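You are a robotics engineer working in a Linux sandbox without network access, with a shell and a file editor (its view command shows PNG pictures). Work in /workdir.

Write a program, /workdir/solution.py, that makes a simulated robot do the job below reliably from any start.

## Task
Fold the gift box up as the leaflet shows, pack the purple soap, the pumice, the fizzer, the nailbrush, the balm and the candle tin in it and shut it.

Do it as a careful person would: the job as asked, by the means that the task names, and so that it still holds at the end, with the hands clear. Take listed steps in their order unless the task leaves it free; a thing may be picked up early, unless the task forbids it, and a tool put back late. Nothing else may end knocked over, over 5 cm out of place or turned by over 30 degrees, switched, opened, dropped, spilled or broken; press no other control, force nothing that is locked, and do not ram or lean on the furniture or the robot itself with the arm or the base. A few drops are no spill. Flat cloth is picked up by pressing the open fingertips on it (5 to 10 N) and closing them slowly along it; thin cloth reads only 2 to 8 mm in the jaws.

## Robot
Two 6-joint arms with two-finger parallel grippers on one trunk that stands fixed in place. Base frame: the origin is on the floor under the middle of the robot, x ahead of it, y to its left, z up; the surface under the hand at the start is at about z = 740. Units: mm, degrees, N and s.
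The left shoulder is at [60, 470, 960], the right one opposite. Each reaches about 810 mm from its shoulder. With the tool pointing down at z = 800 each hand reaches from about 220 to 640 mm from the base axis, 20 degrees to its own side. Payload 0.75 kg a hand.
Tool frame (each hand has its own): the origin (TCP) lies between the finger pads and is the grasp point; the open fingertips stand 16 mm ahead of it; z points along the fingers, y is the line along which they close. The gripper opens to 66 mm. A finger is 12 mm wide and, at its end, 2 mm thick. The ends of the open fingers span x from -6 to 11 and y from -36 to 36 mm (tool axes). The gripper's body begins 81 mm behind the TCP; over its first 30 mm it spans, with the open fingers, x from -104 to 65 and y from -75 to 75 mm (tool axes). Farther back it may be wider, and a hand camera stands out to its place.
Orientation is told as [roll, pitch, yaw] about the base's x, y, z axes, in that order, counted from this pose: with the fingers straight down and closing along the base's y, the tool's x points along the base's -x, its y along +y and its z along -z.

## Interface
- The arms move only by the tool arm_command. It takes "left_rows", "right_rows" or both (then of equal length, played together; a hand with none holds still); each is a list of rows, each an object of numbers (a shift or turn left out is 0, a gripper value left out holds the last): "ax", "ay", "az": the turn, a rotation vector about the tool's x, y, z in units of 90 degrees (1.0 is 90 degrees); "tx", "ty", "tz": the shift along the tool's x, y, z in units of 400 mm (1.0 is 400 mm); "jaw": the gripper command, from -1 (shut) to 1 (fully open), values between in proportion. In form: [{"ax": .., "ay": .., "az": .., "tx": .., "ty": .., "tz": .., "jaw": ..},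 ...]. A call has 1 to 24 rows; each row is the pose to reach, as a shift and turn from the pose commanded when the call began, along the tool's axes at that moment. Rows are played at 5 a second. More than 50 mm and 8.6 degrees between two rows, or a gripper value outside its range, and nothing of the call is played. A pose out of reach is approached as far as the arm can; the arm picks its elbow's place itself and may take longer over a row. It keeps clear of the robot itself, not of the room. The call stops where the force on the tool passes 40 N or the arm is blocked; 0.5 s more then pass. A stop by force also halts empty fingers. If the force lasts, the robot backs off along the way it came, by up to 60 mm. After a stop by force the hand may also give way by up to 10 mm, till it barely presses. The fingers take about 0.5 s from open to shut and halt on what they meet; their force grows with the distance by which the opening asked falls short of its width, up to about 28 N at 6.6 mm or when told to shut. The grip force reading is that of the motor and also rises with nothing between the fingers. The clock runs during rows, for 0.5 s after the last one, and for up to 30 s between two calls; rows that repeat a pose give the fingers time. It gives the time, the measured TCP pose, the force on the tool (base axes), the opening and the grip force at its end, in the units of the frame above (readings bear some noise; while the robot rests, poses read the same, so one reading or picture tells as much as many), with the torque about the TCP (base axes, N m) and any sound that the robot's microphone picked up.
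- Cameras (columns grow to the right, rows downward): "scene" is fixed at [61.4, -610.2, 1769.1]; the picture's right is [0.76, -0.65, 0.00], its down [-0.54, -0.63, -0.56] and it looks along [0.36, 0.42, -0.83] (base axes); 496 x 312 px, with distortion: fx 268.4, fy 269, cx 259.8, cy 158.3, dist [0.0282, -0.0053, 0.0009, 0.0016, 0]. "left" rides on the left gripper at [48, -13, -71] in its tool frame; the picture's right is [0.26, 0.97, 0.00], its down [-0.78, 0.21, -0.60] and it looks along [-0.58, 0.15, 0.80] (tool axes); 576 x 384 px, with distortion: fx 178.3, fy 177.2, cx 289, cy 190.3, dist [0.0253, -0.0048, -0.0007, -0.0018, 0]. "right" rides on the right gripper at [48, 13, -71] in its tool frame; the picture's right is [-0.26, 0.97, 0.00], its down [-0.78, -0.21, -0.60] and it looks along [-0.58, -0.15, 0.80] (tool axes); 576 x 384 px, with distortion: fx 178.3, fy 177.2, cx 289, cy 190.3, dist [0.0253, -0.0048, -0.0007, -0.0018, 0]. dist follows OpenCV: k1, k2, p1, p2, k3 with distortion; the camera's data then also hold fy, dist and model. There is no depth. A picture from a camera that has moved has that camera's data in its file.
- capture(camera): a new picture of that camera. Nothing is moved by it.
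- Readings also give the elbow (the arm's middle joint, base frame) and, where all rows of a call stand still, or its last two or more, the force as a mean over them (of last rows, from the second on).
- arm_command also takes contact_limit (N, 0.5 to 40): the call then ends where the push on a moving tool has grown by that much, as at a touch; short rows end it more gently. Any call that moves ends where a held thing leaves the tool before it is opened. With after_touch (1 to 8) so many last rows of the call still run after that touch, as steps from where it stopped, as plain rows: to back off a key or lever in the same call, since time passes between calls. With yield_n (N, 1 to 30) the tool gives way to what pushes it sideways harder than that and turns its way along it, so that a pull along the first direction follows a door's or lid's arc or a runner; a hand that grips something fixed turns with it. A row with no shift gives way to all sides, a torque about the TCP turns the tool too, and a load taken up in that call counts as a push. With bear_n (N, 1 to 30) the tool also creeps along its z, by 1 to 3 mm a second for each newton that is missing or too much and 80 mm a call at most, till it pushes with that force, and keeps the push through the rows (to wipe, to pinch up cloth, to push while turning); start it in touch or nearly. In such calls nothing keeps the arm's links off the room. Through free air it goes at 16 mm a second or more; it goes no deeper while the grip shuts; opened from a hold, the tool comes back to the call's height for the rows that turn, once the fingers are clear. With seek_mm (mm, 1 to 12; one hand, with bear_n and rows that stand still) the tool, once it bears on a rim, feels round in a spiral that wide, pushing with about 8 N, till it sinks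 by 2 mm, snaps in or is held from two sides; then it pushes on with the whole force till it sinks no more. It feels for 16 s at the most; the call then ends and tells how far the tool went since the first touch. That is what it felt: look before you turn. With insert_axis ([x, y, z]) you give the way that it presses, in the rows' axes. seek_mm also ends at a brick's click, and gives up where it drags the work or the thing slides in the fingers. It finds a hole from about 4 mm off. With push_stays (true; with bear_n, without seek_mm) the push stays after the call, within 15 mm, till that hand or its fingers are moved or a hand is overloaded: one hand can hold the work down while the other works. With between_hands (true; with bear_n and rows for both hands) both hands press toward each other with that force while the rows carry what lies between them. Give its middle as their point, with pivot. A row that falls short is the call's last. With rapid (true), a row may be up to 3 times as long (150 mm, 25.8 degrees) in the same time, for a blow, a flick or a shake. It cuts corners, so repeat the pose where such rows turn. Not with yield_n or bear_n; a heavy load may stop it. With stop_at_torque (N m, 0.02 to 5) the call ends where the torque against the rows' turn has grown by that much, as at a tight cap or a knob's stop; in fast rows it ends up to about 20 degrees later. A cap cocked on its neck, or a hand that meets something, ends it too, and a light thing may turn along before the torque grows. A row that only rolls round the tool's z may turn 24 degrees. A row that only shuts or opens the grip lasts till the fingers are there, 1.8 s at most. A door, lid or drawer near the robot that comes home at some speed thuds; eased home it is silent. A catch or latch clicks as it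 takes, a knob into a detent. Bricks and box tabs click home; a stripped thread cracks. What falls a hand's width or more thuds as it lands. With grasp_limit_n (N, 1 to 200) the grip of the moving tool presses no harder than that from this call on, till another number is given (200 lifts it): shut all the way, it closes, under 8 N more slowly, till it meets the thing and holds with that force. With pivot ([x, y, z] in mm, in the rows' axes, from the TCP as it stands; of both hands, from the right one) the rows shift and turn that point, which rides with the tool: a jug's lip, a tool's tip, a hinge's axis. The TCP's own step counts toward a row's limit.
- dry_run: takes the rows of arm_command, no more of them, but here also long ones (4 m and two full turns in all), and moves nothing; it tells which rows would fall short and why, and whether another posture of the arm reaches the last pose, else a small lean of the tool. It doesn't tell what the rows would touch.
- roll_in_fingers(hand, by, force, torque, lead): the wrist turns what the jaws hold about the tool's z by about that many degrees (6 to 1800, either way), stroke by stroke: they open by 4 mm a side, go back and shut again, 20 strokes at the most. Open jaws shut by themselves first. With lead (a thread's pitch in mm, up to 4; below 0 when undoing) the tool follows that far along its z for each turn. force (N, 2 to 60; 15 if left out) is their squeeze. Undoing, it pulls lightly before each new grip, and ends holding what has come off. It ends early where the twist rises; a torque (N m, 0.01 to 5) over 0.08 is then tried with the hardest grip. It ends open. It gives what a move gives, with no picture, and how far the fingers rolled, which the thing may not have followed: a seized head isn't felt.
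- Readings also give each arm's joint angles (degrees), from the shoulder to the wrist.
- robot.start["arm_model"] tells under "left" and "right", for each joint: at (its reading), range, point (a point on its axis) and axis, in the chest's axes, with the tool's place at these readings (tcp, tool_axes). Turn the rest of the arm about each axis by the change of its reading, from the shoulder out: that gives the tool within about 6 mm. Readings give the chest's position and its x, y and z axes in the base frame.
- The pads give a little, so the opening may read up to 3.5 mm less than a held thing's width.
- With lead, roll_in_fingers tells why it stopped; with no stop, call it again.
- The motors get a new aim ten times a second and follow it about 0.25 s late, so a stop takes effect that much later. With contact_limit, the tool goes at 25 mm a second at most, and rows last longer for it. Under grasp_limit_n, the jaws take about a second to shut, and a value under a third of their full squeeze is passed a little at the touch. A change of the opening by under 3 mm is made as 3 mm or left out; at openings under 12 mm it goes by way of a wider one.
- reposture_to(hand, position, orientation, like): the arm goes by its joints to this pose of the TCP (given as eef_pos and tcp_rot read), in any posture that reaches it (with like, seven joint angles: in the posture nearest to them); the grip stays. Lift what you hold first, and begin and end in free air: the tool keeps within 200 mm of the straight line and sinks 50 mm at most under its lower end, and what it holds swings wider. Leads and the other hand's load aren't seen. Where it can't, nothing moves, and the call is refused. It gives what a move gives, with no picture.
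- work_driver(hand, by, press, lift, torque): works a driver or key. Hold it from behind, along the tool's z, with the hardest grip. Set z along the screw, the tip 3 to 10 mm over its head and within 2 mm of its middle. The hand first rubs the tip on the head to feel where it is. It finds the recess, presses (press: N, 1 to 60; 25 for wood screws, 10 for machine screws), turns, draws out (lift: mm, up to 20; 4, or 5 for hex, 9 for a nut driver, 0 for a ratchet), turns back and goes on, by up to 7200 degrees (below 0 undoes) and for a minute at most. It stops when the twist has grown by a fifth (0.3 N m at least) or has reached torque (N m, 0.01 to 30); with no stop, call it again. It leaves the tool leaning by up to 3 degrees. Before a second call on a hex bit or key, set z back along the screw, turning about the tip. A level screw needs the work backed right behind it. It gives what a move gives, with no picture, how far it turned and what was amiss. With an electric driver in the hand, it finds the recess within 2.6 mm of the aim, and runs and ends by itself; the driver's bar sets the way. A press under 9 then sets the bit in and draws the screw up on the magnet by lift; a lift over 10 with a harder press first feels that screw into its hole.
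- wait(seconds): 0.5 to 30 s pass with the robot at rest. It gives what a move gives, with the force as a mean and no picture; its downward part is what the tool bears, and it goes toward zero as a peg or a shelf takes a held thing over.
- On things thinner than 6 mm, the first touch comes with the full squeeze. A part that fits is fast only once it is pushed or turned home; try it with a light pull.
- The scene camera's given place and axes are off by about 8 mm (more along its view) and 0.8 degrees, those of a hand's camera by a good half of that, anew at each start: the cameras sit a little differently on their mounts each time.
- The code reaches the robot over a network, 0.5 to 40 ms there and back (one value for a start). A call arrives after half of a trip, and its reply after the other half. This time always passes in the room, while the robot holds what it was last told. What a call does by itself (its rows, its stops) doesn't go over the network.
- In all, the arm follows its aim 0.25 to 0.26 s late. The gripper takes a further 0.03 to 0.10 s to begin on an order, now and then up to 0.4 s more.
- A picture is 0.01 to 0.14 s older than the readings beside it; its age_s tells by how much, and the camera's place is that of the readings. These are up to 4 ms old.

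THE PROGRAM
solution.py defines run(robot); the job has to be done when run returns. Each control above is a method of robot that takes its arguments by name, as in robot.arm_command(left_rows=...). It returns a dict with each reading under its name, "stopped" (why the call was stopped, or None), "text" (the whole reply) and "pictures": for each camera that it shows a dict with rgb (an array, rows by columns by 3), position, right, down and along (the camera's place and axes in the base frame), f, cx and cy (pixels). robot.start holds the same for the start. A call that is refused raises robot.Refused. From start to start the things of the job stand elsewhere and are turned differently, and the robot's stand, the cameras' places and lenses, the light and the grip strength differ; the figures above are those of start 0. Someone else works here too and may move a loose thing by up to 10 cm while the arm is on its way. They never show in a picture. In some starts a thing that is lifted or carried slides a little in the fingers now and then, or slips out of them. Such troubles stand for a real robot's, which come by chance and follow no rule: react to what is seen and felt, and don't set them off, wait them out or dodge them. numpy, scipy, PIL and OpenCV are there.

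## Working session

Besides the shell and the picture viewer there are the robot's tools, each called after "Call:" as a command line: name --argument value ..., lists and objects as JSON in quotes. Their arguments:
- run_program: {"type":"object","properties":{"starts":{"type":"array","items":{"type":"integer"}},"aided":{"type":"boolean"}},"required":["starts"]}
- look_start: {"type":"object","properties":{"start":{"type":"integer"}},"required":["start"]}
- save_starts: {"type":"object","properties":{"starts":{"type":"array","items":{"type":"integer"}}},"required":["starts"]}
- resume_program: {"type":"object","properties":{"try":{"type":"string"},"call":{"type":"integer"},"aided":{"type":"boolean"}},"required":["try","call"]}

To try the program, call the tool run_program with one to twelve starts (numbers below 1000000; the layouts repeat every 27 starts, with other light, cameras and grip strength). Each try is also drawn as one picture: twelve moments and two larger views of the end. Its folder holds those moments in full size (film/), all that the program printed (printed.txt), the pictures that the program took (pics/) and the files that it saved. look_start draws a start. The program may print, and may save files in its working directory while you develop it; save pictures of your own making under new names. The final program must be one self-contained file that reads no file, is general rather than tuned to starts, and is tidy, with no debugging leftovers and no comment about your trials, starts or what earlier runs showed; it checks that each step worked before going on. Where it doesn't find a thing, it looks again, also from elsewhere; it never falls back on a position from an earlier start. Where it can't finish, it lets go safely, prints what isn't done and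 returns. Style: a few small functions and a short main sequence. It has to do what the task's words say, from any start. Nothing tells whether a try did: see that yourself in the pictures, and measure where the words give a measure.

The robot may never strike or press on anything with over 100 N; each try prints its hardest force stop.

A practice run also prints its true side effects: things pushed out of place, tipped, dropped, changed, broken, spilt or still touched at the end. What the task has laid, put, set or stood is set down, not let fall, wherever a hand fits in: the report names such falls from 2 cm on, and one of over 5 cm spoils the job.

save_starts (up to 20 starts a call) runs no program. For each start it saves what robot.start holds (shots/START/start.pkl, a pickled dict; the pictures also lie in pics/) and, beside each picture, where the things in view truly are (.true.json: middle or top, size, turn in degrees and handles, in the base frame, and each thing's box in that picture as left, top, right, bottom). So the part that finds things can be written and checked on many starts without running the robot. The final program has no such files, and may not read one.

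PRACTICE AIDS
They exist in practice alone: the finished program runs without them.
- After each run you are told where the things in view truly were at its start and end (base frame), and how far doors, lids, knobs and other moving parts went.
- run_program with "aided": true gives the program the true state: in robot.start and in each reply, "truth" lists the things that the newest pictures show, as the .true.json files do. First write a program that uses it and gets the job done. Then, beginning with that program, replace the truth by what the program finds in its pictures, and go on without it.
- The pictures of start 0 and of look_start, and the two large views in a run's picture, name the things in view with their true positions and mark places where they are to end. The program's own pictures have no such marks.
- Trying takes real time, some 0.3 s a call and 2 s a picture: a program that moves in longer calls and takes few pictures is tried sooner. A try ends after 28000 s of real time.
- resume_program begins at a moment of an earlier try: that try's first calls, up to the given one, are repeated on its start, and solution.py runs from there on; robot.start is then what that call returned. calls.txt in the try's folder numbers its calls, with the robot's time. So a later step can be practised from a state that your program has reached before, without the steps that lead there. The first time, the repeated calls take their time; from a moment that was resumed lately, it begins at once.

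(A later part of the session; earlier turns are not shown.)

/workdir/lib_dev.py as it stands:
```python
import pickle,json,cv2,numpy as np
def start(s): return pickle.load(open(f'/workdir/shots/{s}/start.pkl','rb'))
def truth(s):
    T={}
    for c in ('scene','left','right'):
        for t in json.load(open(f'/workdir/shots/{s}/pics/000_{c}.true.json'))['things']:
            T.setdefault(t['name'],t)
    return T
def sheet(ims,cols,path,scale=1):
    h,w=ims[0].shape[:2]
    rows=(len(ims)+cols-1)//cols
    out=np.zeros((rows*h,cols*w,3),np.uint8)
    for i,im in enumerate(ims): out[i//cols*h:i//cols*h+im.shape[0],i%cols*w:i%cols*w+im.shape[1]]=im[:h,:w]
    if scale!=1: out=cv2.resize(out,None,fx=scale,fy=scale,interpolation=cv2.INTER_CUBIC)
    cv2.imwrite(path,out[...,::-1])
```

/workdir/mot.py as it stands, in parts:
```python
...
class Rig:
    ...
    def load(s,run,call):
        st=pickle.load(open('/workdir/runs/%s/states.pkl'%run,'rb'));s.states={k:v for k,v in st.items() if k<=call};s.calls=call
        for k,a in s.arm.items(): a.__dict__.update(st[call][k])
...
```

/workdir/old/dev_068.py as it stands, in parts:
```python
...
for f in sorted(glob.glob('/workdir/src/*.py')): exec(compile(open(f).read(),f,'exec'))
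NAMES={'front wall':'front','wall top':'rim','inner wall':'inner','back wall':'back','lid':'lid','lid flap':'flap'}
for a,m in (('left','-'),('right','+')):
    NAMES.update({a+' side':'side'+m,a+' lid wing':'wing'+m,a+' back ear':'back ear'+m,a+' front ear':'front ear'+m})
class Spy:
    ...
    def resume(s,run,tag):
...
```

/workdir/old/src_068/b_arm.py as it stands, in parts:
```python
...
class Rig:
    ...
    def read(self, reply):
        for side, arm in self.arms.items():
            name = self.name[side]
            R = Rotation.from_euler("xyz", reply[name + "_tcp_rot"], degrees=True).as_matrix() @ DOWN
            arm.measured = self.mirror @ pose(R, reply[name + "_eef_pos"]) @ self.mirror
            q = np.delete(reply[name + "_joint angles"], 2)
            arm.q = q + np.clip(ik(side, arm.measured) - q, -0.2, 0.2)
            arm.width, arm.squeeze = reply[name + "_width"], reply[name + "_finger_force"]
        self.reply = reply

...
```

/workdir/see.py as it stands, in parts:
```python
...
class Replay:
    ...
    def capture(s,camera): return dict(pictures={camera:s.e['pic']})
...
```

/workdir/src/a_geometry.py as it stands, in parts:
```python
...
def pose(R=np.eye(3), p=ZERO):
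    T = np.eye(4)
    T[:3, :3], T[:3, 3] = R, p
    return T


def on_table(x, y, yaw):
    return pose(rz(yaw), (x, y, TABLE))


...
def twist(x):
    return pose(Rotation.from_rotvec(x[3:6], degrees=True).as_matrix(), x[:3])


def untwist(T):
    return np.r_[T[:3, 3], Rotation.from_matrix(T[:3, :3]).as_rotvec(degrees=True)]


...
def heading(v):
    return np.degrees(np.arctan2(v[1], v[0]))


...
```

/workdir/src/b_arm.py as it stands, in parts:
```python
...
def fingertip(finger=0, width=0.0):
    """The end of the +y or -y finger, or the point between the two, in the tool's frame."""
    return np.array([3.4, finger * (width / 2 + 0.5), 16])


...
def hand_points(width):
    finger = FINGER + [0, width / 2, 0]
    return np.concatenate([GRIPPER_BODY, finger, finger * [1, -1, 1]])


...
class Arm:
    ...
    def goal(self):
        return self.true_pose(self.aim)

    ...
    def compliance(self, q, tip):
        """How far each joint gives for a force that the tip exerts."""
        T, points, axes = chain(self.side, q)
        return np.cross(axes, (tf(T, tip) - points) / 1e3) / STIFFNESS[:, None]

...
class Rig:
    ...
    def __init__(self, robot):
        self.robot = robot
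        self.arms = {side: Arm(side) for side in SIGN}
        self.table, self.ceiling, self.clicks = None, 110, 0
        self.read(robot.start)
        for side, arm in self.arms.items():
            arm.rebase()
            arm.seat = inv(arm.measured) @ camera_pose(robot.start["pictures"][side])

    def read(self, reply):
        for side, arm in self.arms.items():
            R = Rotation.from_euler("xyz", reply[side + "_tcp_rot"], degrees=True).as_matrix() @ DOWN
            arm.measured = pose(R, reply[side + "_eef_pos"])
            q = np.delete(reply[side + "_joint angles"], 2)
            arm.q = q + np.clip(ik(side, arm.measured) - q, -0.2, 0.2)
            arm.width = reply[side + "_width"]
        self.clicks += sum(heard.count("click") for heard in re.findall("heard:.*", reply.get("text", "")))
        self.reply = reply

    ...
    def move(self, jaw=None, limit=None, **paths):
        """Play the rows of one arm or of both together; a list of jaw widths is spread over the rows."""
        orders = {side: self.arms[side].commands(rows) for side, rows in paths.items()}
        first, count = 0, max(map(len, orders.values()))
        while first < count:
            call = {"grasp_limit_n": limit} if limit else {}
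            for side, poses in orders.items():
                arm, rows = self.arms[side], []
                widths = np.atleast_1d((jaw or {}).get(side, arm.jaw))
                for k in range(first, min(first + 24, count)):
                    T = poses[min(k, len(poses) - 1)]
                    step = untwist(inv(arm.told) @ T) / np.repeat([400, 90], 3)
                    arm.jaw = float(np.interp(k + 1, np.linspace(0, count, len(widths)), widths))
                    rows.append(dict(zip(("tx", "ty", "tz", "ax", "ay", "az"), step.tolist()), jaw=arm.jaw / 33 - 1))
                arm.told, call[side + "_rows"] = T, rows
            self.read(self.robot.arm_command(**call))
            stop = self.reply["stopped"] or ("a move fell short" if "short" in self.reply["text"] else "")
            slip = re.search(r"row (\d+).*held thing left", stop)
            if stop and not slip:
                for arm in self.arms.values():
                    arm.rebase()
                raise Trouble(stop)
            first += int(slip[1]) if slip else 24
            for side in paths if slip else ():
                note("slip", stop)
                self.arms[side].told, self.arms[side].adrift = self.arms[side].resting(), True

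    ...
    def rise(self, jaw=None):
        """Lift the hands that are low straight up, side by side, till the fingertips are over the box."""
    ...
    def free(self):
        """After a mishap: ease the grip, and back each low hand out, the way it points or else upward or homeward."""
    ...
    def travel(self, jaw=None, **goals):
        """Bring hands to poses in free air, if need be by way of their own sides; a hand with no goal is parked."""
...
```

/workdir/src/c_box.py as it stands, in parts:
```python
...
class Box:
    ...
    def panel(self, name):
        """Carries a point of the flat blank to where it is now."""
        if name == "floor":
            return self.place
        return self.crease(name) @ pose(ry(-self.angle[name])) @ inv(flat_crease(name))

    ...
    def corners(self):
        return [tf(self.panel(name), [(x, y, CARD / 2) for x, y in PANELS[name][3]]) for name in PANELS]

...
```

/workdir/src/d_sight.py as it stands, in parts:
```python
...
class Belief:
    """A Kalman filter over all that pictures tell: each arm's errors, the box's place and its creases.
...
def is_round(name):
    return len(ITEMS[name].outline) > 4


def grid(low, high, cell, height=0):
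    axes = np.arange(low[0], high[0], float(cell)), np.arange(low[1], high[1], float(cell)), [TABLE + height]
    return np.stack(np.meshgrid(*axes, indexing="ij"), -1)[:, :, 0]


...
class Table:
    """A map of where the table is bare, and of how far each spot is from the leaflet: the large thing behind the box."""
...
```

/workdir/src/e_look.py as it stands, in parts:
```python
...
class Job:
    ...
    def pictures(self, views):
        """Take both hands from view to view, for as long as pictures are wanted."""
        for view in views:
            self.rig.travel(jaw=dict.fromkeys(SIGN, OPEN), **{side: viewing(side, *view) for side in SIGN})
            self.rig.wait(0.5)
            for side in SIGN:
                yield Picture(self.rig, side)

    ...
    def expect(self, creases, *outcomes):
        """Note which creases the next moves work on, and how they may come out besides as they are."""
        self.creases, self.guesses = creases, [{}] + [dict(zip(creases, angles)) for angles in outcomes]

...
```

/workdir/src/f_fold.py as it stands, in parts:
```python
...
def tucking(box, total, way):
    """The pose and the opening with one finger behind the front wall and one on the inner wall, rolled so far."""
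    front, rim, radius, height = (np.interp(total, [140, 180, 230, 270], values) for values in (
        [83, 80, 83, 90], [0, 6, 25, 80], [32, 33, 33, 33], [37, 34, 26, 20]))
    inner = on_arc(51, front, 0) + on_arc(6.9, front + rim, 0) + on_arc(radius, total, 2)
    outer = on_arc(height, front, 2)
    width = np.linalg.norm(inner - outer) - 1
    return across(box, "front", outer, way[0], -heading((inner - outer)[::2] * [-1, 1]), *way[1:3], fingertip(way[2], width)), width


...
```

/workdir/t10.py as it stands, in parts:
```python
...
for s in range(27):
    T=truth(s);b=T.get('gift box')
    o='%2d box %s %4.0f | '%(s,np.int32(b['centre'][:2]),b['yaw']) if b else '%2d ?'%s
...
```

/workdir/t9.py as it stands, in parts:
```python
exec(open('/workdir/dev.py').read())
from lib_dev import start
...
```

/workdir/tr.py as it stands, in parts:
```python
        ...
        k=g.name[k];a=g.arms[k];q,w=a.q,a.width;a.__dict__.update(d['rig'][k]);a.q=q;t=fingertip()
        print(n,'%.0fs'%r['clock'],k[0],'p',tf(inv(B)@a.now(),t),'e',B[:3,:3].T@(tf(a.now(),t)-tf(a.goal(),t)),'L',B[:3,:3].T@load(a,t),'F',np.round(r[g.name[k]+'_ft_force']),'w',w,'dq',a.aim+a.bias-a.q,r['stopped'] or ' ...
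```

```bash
def pack(job, name):
    """Carry a thing low, round the raised lid, into its place in the box."""
    rig, box, place = job.rig, job.box, job.items[name]
    u, v = outline_in_box(job, name).mean(0)[:2]
    within = max(abs(u), abs(v)) < 85
    if not (within or is_handy(job, place[:3, 3])):
        return park(job, name)
    near = -180 * np.sign(box.place[0, 0])

    def route(flip, turn):
        """Above the table, above the walls, and on the floor of the box."""
        R = straddling(box.yaw() + 90 - 90 * flip)
        corners = [(near, 400, 45), (near, 160, 50), (near, 60, 72)] if v > 100 else [(np.clip(u, -50, 50), -160, 72)]
        end = gripping_item(slot(job, name), (turn, 0, 0), CARD)
        return [tool_at(box.point(*corner), R) for corner in ([] if within else corners)] + [raised(end, 70), end]

    def options(side):
        grips = [(gripping_item(place, way), way) for way, _ in item_ways(name)]
        return [([grip, raised(grip, 110), *path, raised(path[-1], 105)], 0.05 * np.linalg.norm(untwist(inv(grip) @ path[0])[3:]),
                 OPEN, 60, (way, flip, turn))
                for flip in FLIPS for turn in (90, 270) for path in [route(flip, turn)] for grip, way in grips
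                if np.linalg.norm(untwist(inv(path[0]) @ path[-1])[3:]) < 100]

    side, (way, flip, turn) = choose(rig, options)
    take(job, side, name, way, CARD * within)
    rig.follow(side, [raised(rig.arms[side].goal(), 28 * within)] + route(flip, turn)[:-1], 25)
    job.belief.loosen(3, {})
    job.belief.fit(Picture(rig, side))
    set_down(job, side, name, route(flip, turn)[-1], slot(job, name))
    picture = Picture(rig, side)
    job.belief.loosen(3, {})
    job.belief.fit(picture)
    job.spot(name, [picture])
    rig.follow(side, [raised(T, 40) for T in route(flip, turn)[-3::-1]], 40)
E
cat > src/h_main.py <<'E'

# ---------------------------------------------------------------- the job

# Where the hands have room for each kind of work, for a blank whose lid lies to the left.
HOMES = {"sides": (395, -70), "back ears": (365, 25), "front ears": (365, -25), "front": (375, 0), "lid": (410, -10), "packing": (395, 0)}


def home(box, key):
    x, y = HOMES[key]
    return on_table(x, y, 0) if box.place[0, 0] > 0 else on_table(x, -y, 180)


def work_on_box(job, what, place, done, act):
    """Do a step until it shows as done; where the hands lack room, the box is moved first."""
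    job.wary = True
    for _ in range(7):
        if done():
            return
        mark(job, what)
        try:
            try:
                act()
            except NoRoom as trouble:
                note("no room", trouble)
                carry(job, home(job.box, place))
        except Trouble as trouble:
            note("TROUBLE", trouble)
            job.rig.free()
        job.review()
    if not done():
        raise Trouble("could not " + what)


def work_on_item(job, what, name, done, act):
    """Move a thing until it shows where it belongs; after a mishap it is looked for anew."""
    for _ in range(6):
        if name not in job.items:
            job.seek(name)
        if done():
            return
        mark(job, what + " " + name)
        try:
            try:
                act(job, name)
            except NoRoom as trouble:
                note("no room", trouble)
                if act is park:
                    raise
                carry(job, home(job.box, "packing"))
                job.review()
        except Trouble as trouble:
            note("TROUBLE", trouble)
            job.rig.free()
            job.items.pop(name, None)
    raise Trouble("could not %s the %s" % (what, name))


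def bend(job, name, place, goal, press=0):
    """Prise a panel up, fold it and iron its crease, as far as it takes to make it stay at the goal."""
    angle = job.box.angle

    def act():
        if angle[name] < 9:
            lever(job, name)
        elif angle[name] < 65:
            fold(job, name)
        else:
            iron(job, name, 158, press)

    work_on_box(job, "fold up the " + name, place, lambda: angle[name] >= goal, act)


def clear_table(job):
    for name in sorted(ITEMS, key=lambda name: -job.items[name][0, 3] if name in job.items else 0):
        work_on_item(job, "put aside", name, lambda: is_handy(job, job.items[name][:3, 3]), park)


def fold_sides(job):
    box = job.box
    work_on_box(job, "prise up a side", "sides", lambda: max(box.angle["side+"], box.angle["side-"]) > 9,
                lambda: lever(job, "side+", "side-"))
    work_on_box(job, "straighten the blank", "sides",
                lambda: max(box.angle["side+"], box.angle["side-"]) > 65 or (abs(untwist(inv(box.place) @ home(box, "sides"))) < [30, 40, 1, 1, 1, 8]).all(),
                lambda: carry(job, home(box, "sides")))
    for name in ("side+", "side-"):
        bend(job, name, "sides", 9)
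    for name in ("side+", "side-"):
        bend(job, name, "sides", 82, 11)


def fold_front(job):
    angle = job.box.angle
    bend(job, "inner", "front", 9)
    for end in ("back", "front"):
        for name in (end + " ear+", end + " ear-"):
            work_on_box(job, "fold in the " + name, end + " ears", lambda: angle[name] > 75, lambda: fold_ear(job, name))
    work_on_box(job, "roll the front wall", "front", lambda: job.rig.clicks >= 2 and angle["front"] > 82, lambda: roll_front(job))


def fold_lid(job):
    bend(job, "flap", "lid", 65)
    for name in ("wing+", "wing-"):
        bend(job, name, "lid", 9)
    for name in ("wing+", "wing-"):
        bend(job, name, "lid", 86, 5)
    work_on_box(job, "raise the back wall", "lid", lambda: job.box.angle["back"] > 30, lambda: raise_back(job))


def pack_things(job):
    for name in SLOTS:
        work_on_item(job, "pack", name, lambda: is_packed(job, name), pack)


def shut_box(job):
    angle = job.box.angle
    work_on_box(job, "shut the lid", "packing", lambda: angle["back"] + angle["lid"] > 175, lambda: shut_lid(job))


STEPS = [clear_table, fold_sides, fold_front, fold_lid, pack_things, shut_box]


def run(robot):
    job = Job(robot)
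    steps = [Job.survey] + STEPS
    try:
        while steps:
            steps[0](job)
            steps.pop(0)
    except (Trouble, robot.Refused) as trouble:
        print("Not done: %s (%s)" % (", ".join(step.__name__.replace("_", " ") for step in steps), trouble))
        job.rig.free()
    job.rig.travel()
E
python3 - <<'E'
s=open('/workdir/src/d_sight.py').read()
s=s.replace("    def gap(self, points):",'''    def is_bare(self, point):
        return sample(self.bare, self.cells(point[None]))[0] > 0.5

    def gap(self, points):''').replace("self.CELL, 100)","self.CELL, 120)")
open('/workdir/src/d_sight.py','w').write(s)
s=open('/workdir/src/e_look.py').read()
s=s.replace("self.items, self.creases, self.guesses, self.wary = {}, [], [{}], True","self.items, self.halves, self.creases, self.guesses, self.wary = {}, {}, [], [{}], True")
open('/workdir/src/e_look.py','w').write(s)
E
```

```text
(no output)
```

```bash
cd /workdir; ls runs/069_start28/pics | tr '\n' ' ' | cut -c1-400; echo; head -5 runs/069_start28/calls.txt | cut -c1-200; cp dev.py old/dev_069.py; cp fake.py old/fake_069.py; cat > dev.py <<'E'
"""dev harness: loads src/*.py into one namespace, logs belief against truth"""
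import glob,pickle,sys,time,copy,traceback,os
import numpy as np
np.set_printoptions(precision=1,suppress=True,linewidth=250)
SPY=None
def short(a):
    if isinstance(a,np.ndarray) and a.shape==(4,4): return '(%.0f,%.0f,%.0f)'%(a[0,3],a[1,3],heading(a[:3,0]))
    if isinstance(a,(float,np.floating)): return '%.2f'%a if abs(a)<1 else '%.0f'%a
    if isinstance(a,(tuple,list)): return '('+','.join(map(short,a))+')'
    return str(a)
def note(*a):
    if SPY: SPY.say(' '.join(map(short,a)))
for f in sorted(glob.glob(os.environ.get('SRC','/workdir/src')+'/*.py')): exec(compile(open(f).read(),f,'exec'))
TRUE={'front wall':'front','wall top':'rim','inner wall':'inner','back wall':'back','lid':'lid','lid flap':'flap'}
for a,m in (('left','-'),('right','+')):
    TRUE.update({a+' side':'side'+m,a+' lid wing':'wing'+m,a+' back ear':'back ear'+m,a+' front ear':'front ear'+m})
def abbr(k): return k.replace('front ear','fe').replace('back ear','be').replace('side','s').replace('wing','w')
def dump(job):
    r=job.rig
    return pickle.dumps(dict(arms={k:a.__dict__ for k,a in r.arms.items()},rig=dict(ceiling=r.ceiling,clicks=r.clicks),box=job.box.__dict__,belief=dict(x=job.belief.x,cover=job.belief.cover),job={k:v for k,v in job.__dict__.items() if k not in('rig','box','belief')}))
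def restore(job,b,table=None):
    d=pickle.loads(b)
    for k,a in d['arms'].items(): job.rig.arms[k].__dict__.update(a)
    job.rig.__dict__.update(d['rig']);job.box.__dict__.update(d['box']);job.belief.__dict__.update(d['belief']);job.__dict__.update(d['job'])
    if table: job.rig.table=Table.__new__(Table);job.rig.table.__dict__.update(table)
class Spy:
    def __init__(s,robot):
        s._r=robot;s.start=robot.start;s.Refused=getattr(robot,'Refused',Exception);s.n=0;s.marks={};s.fits=[];s.things={};s.ang={};s.fresh=set();s.trace=[];s.clock=0;s.job=None;s.npic=0;s.f=open('log.txt','w');s.last='';s.take(robot.start)
    def say(s,t): s.f.write('%4d %4.0f %s\n'%(s.n,s.clock,t));s.f.flush()
    def take(s,r):
        if 'clock' in r: s.clock=r['clock']
        if r.get('truth'):
            s.fresh=set()
            for t in r['truth']:
                n=t['name'].replace('gift box ','');s.things[n]=t;s.fresh.add(TRUE.get(n,n))
                if n in TRUE: s.ang[TRUE[n]]=t["now"]
        for l in r.get('text','').split('\n'):
            if 'heard' in l: s.say('! '+l[:150])
    def __getattr__(s,name):
        def call(**kw):
            r=getattr(s._r,name)(**kw);s.n+=1;s.take(r)
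            if 'clock' in r and s.job: s.trace.append((s.n,name,{k:np.r_[a.aim,a.bias,a.offset,a.flex] for k,a in s.job.rig.arms.items()},{k:v for k,v in r.items() if k not in('pictures','truth','text')}))
            if name=='capture':
                s.npic+=1;c=kw['camera'];r['pictures'][c]['index']=s.npic;p=r['pictures'][c]
                s.shots[s.npic]=dict(cam=c,call=s.n,shot={k:v for k,v in p.items() if k!='rgb'},ang=dict(s.ang),fresh=set(s.fresh),things=dict(s.things),state=dump(s.job))
            return r
        return call
    def place(s):
        b=s.things.get('gift box');return on_table(*b['centre'][:2],b['yaw']) if b else np.eye(4)
    def truth(s):
        b=s.things.get('gift box',{})
        return '%s%s%s '%('' if 'gift box' in s.fresh else '?',short(s.place()),' tilt%s'%b['tilt'] if b.get('tilt') else '')+' '.join('%s=%.0f'%(abbr(k),v) for k,v in s.ang.items() if abs(v)>1.5 and k in s.fresh)
    def save(s):
        t=s.job.rig.table
        pickle.dump(dict(marks=s.marks,table=t and t.__dict__),open('states.pkl','wb'));pickle.dump(dict(shots=s.shots,fits=s.fits,trace=s.trace),open('log.pkl','wb'))
def mark(job,what):
    s=SPY;s.marks[s.n]=(what,dump(job),dict(s.ang),dict(s.things));s.last=what
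    s.say('== %s | box %s %s'%(what,short(job.box.place),' '.join('%s=%.0f'%(abbr(k),v) for k,v in job.box.angle.items() if abs(v)>1.5)))
def load(arm,tip): return np.linalg.lstsq(arm.compliance(arm.q,tip),arm.aim+arm.bias-arm.q,rcond=None)[0]
def peek(job,side,tag):
    s=SPY;s.capture(camera=side);a=job.rig.arms[side];F=s.place();tip=fingertip()
    s.say('peek %s #%d %s | %s p%s e%s L%s w%.1f'%(tag,s.npic,s.truth(),side,tf(inv(F)@a.now(),tip).round(0),F[:3,:3].T@(tf(a.now(),tip)-tf(a.goal(),tip)),F[:3,:3].T@load(a,tip),a.width))
_fit=Belief.fit
def fit(B,picture,guesses=({},),fingers=False):
    s=SPY
    if not s: return _fit(B,picture,guesses,fingers)
    before=dump(s.job);ok=_fit(B,picture,guesses,fingers);i=picture.shot.get('index',0);who=sys._getframe(1).f_code.co_name
    s.fits.append(dict(index=i,state=before,guesses=guesses,fingers=fingers,ok=ok,who=who,after=dump(s.job)))
    e=s.shots[i];b=e['things'].get('gift box');sd=np.sqrt(np.diag(B.cover));o='fit %s #%d %s %s%s %s'%(who,i,picture.arm.side[0],'ok' if ok else 'BAD',' BAFFLED'*int(B.baffled),max(B.last)[1:])
    if not fingers and b:
        T=on_table(*b['centre'][:2],b['yaw']);o+=' err%s%s%s'%(short(on_table(*(B.box.place-T)[:2,3],B.box.yaw()-b['yaw'])),'' if 'gift box' in e['fresh'] else '?',' tilt%s'%b['tilt'] if b.get('tilt') else '')
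        for k in NAMES[1:]:
            d=B.box.angle[k]-e['ang'].get(k,0)
            if k in s.job.creases or (abs(d)>4 and k in e['fresh']): o+=' %s=%.0f~%.1f/%.0f%s'%(abbr(k),B.box.angle[k],sd[B.ANGLES+NAMES.index(k)-1],e['ang'].get(k,0),'' if k in e['fresh'] else '?')
    s.say(o);return ok
Belief.fit=fit
_spot=Job.spot
def spot(job,name,pictures):
    global note
    keep=note;seen=[];note=lambda *a:seen.append(a);ok=_spot(job,name,pictures);note=keep;s=SPY;t=s.things.get(name)
    s.say('spot %s %s %.2f %s #%d true %s%s%s'%(name,'ok' if ok else 'BAD',seen[-1 if ok else 0][2],short(seen[-1 if ok else 0][3]),s.npic,t and short(on_table(*t['centre'][:2],t['yaw'])),'' if name in s.fresh else '?',t and ' z%.0f tilt%s'%(t['centre'][2],t.get('tilt'))))
    return ok
Job.spot=spot
def session(steps=None,resume=None):
    def run(robot):
        global SPY
        s=SPY=Spy(robot);s.shots={};job=s.job=Job(s);t0=time.process_time()
        if resume:
            d=pickle.load(open('/workdir/runs/%s/states.pkl'%resume[0],'rb'));s.n=resume[1];what,b,ang,things=d['marks'][s.n];restore(job,b,d['table']);s.ang={**ang,**s.ang};s.things={**things,**s.things}
            clicks=job.rig.clicks;job.rig.read(s.start);job.rig.clicks=clicks
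        try:
            for step in steps or [Job.survey]+STEPS: step(job)
            print('DONE',end=' ')
        except Exception as e:
            s.say(traceback.format_exc()[-900:]);print('FAILED at',s.last,':',repr(e)[:100],end=' ')
        try: job.rig.free();job.rig.travel()
        except Exception as e: s.say(repr(e))
        print('t=%.0f cpu=%.0f'%(s.clock,time.process_time()-t0));s.save()
    return run
E
cat > fake.py <<'E'
"""offline run of the plan on a robot that goes where it is told; perception is stubbed"""
import os,sys;os.makedirs('/tmp/fk',exist_ok=True);os.chdir('/tmp/fk');sys.path.insert(0,'/workdir')
from lib_dev import start,truth
exec(open('/workdir/dev.py').read())
class Fake:
    class Refused(Exception): pass
    def __init__(s,n):
        s.start=dict(start(n));s.truth=truth(n);s.T={k:pose(Rotation.from_euler('xyz',s.start[k+'_tcp_rot'],degrees=True).as_matrix()@DOWN,s.start[k+'_eef_pos']) for k in SIGN};s.w={k:66 for k in SIGN};s.t=0;s.n=0;s.warned=set()
    def rep(s):
        r=dict(clock=s.t,stopped=None,text='',pictures=s.start['pictures'])
        for k,T in s.T.items():
            a=SPY.job.rig.arms[k];T=fk(k,a.aim)
            r.update({k+'_eef_pos':T[:3,3],k+'_tcp_rot':Rotation.from_matrix(T[:3,:3]@DOWN).as_euler('xyz',degrees=True),k+'_joint angles':np.insert(ik(k,T),2,0),k+'_width':s.w[k]+25*(a.jaw>5),k+'_finger_force':0,k+'_ft_force':ZERO})
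        return r
    def warn(s,what,*a):
        f=sys._getframe(2);st=[]
        while f: st.append(f.f_code.co_name);f=f.f_back
        st=[x for x in st if x not in('call','move','follow','arm_command')][:2];key=(what,SPY.last,st[0])
        if key not in s.warned: s.warned.add(key);SPY.say('WARN %s %s %s %s'%(what,SPY.last,st,a))
    def arm_command(s,**kw):
        s.n+=1;T0=dict(s.T);n=max(len(kw.get(k+'_rows',[])) for k in SIGN);s.t+=n*.2+.5;job=SPY.job
        tree=cKDTree(np.concatenate([tf(job.box.panel(k),OUTLINE[1][OUTLINE[0]==i]) for i,k in enumerate(NAMES)]))
        for i in range(n):
            for k in SIGN:
                if k+'_rows' not in kw: continue
                r=kw[k+'_rows'][i];T=T0[k]@twist(np.array([r[a] for a in('tx','ty','tz','ax','ay','az')])*np.repeat([400,90],3));d=untwist(inv(s.T[k])@T)
                if np.linalg.norm(d[:3])>50 or np.linalg.norm(d[3:])>8.6 or abs(r['jaw'])>1: s.warn('LONG ROW',k,d)
                s.T[k]=T;s.w[k]=(r['jaw']+1)*33
                P=tf(T,hand_points(s.w[k]))
                if np.maximum(P[:,0]-178,P[:,2]-835).min()<0: s.warn('ROBOT',k)
                if job.rig.gap(P).min()<5: s.warn('LEAFLET',k)
                g=tree.query(P[:len(GRIPPER_BODY)],distance_upper_bound=12)[0].min()
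                if g<8 and any(w in SPY.last for w in('pack','put')): s.warn('BOX',k,round(g))
            g=cKDTree(tf(s.T['left'],hand_points(s.w['left']))).query(tf(s.T['right'],hand_points(s.w['right'])),distance_upper_bound=20)[0].min()
            if g<18: s.warn('GAP',round(g))
        return s.rep()
    def reposture_to(s,hand,position,orientation,like): s.n+=1;s.t+=1;s.T[hand]=pose(Rotation.from_euler('xyz',orientation,degrees=True).as_matrix()@DOWN,position);return s.rep()
    def wait(s,seconds): s.t+=seconds;s.n+=1;return s.rep()
rng=np.random.default_rng(int(os.environ.get('SEED',0)))
def survey(job):
    T=SPY._r.truth
    for p in job.pictures(WIDE_VIEWS[1::-1]+WIDE_VIEWS+LOW_VIEWS): pass
    b=T['gift box'];job.box.place=on_table(*b['centre'][:2],b['yaw'])
    for i,n in enumerate(ITEMS):
        t=T.get(n,dict(centre=[300,500*(1 if i<3 else -1)],yaw=0));job.items[n]=on_table(*t['centre'][:2],0 if is_round(n) else t['yaw'])
    t=job.rig.table=Table.__new__(Table);G=grid(t.CORNER,(850,620),8);t.bare=np.ones(G.shape[:2],np.float32)
    x0=max(600,max(c[:,0].max() for c in job.box.corners())+20);L=(G[...,0]>x0)&(abs(G[...,1])<300)
    for p in job.items.values():
        if p[0,3]>x0-60: L&=G[...,1]*np.sign(p[1,3])<abs(p[1,3])-70
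    t.gaps=np.minimum(cv2.distanceTransform(np.uint8(~L),cv2.DIST_L2,5)*8,120)
def review(job):
    job.rig.rise();box=job.box
    g=dict(job.guesses[-1] if len(job.guesses)<3 or job.guesses[-1].get(job.creases[0])!=115 else job.guesses[-2]);box.angle.update(g)
    if job.creases: d=rng.normal(size=3)*[7,7,2.5];box.place=on_table(*box.place[:2,3]+d[:2],box.yaw()+d[2])
    job.rig.ceiling=max(110,max(c[:,2].max() for c in box.corners())-TABLE+40);job.expect([])
def fit(B,p,guesses=({},),fingers=False):
    if len(guesses)==3: B.box.angle['back']=17
Job.survey=survey;Job.review=review;Job.check=lambda *a:None;Job.spot=lambda *a:True;Belief.fit=fit
Picture=lambda *a:None;peek=lambda *a:None;holds=lambda *a:True
def seek(job,name): raise RuntimeError('seek '+name)
Job.seek=seek
_lock=lock_front
def lock_front(job,*a): job.rig.clicks=2;_lock(job,*a)
for n in map(int,sys.argv[1:]):
    os.makedirs('/tmp/fk/%d'%n,exist_ok=True);os.chdir('/tmp/fk/%d'%n);print(n,end=' ');session()(Fake(n));L=open('log.txt').read().split('\n')
    print('   carries:',[L[i-1].split('|')[0][13:].strip() for i,l in enumerate(L) if 'no room' in l],'parked',sum('== put' in l for l in L))
    for l in L:
        if 'WARN' in l or 'TROUBLE' in l: print('  ',l[:170])
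E
python3 fake.py 0; tail -20 /tmp/fk/0/log.txt
```

```text
000_left.json 000_left.png 000_right.json 000_right.png 000_scene.json 000_scene.png 001_left.json 001_left.png 002_right.json 002_right.png 009_left.json 009_left.png 010_right.json 010_right.png 013_left.json 013_left.png 014_right.json 014_right.png 018_left.json 018_left.png 019_right.json 019_right.png 023_left.json 023_left.png 024_right.json 024_right.png 027_left.json 027_left.png 028_righ

1 0.0 s capture
2 0.0 s capture
3 0.8 s reposture_to
4 1.5 s reposture_to
5 3.8 s arm_command
0 DONE t=1036 cpu=9
   carries: ['fold in the back ear+', 'fold up the wing-'] parked 3
    254  530 WARN GAP roll the front wall ['lock_front', 'lock_front'] (6,)
    380  802 WARN ROBOT pack pumice ['pack', 'work_on_item'] ('left',)
    390  824 WARN ROBOT pack purple soap ['rise', 'travel'] ('left',)
    399  835 WARN ROBOT pack purple soap ['pack', 'work_on_item'] ('left',)
    409  854 WARN ROBOT pack balm ['rise', 'travel'] ('left',)
    418  866 WARN ROBOT pack balm ['pack', 'work_on_item'] ('left',)
    430  894 WARN ROBOT pack nailbrush ['rise', 'travel'] ('left',)
    497 1020 WARN GAP shut the lid ['shut_lid', '<lambda>'] (17,)
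 418  866 WARN ROBOT pack balm ['pack', 'work_on_item'] ('left',)
 425  883 set balm left 2 short 0.0 w 0.0
 430  894 == pack nailbrush | box (387,-12,8) front=90 rim=90 inner=90 back=40 flap=77 s+=90 w+=90 be+=90 fe+=90 s-=90 w-=90 be-=90 fe-=90
 430  894 score ((21,right))
 430  894 WARN ROBOT pack nailbrush ['rise', 'travel'] ('left',)
 439  910 take nailbrush right (-90,0,0) level -0.1 w 0.0
 445  920 set nailbrush right 2 short 0.0 w 0.0
 449  926 == pack candle tin | box (387,-12,8) front=90 rim=90 inner=90 back=40 flap=77 s+=90 w+=90 be+=90 fe+=90 s-=90 w-=90 be-=90 fe-=90
 449  926 score ((22,right))
 457  936 take candle tin right (0,0,0) level -0.1 w 0.0
 464  950 set candle tin right 2 short -0.0 w 0.0
 469  960 == pack fizzer | box (387,-12,8) front=90 rim=90 inner=90 back=40 flap=77 s+=90 w+=90 be+=90 fe+=90 s-=90 w-=90 be-=90 fe-=90
 469  960 score ((22,right))
 477  971 take fizzer right (30,0,0) level -0.1 w 0.0
 484  985 set fizzer right 2 short 0.0 w 0.0
 488  995 == shut the lid | box (387,-12,8) front=90 rim=90 inner=90 back=40 flap=77 s+=90 w+=90 be+=90 fe+=90 s-=90 w-=90 be-=90 fe-=90
 488  995 left gap 16 room 30 30
 497 1020 WARN GAP shut the lid ['shut_lid', '<lambda>'] (17,)
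 498 1022 lid short by 0.0
 502 1028 lid short by 0.0
```

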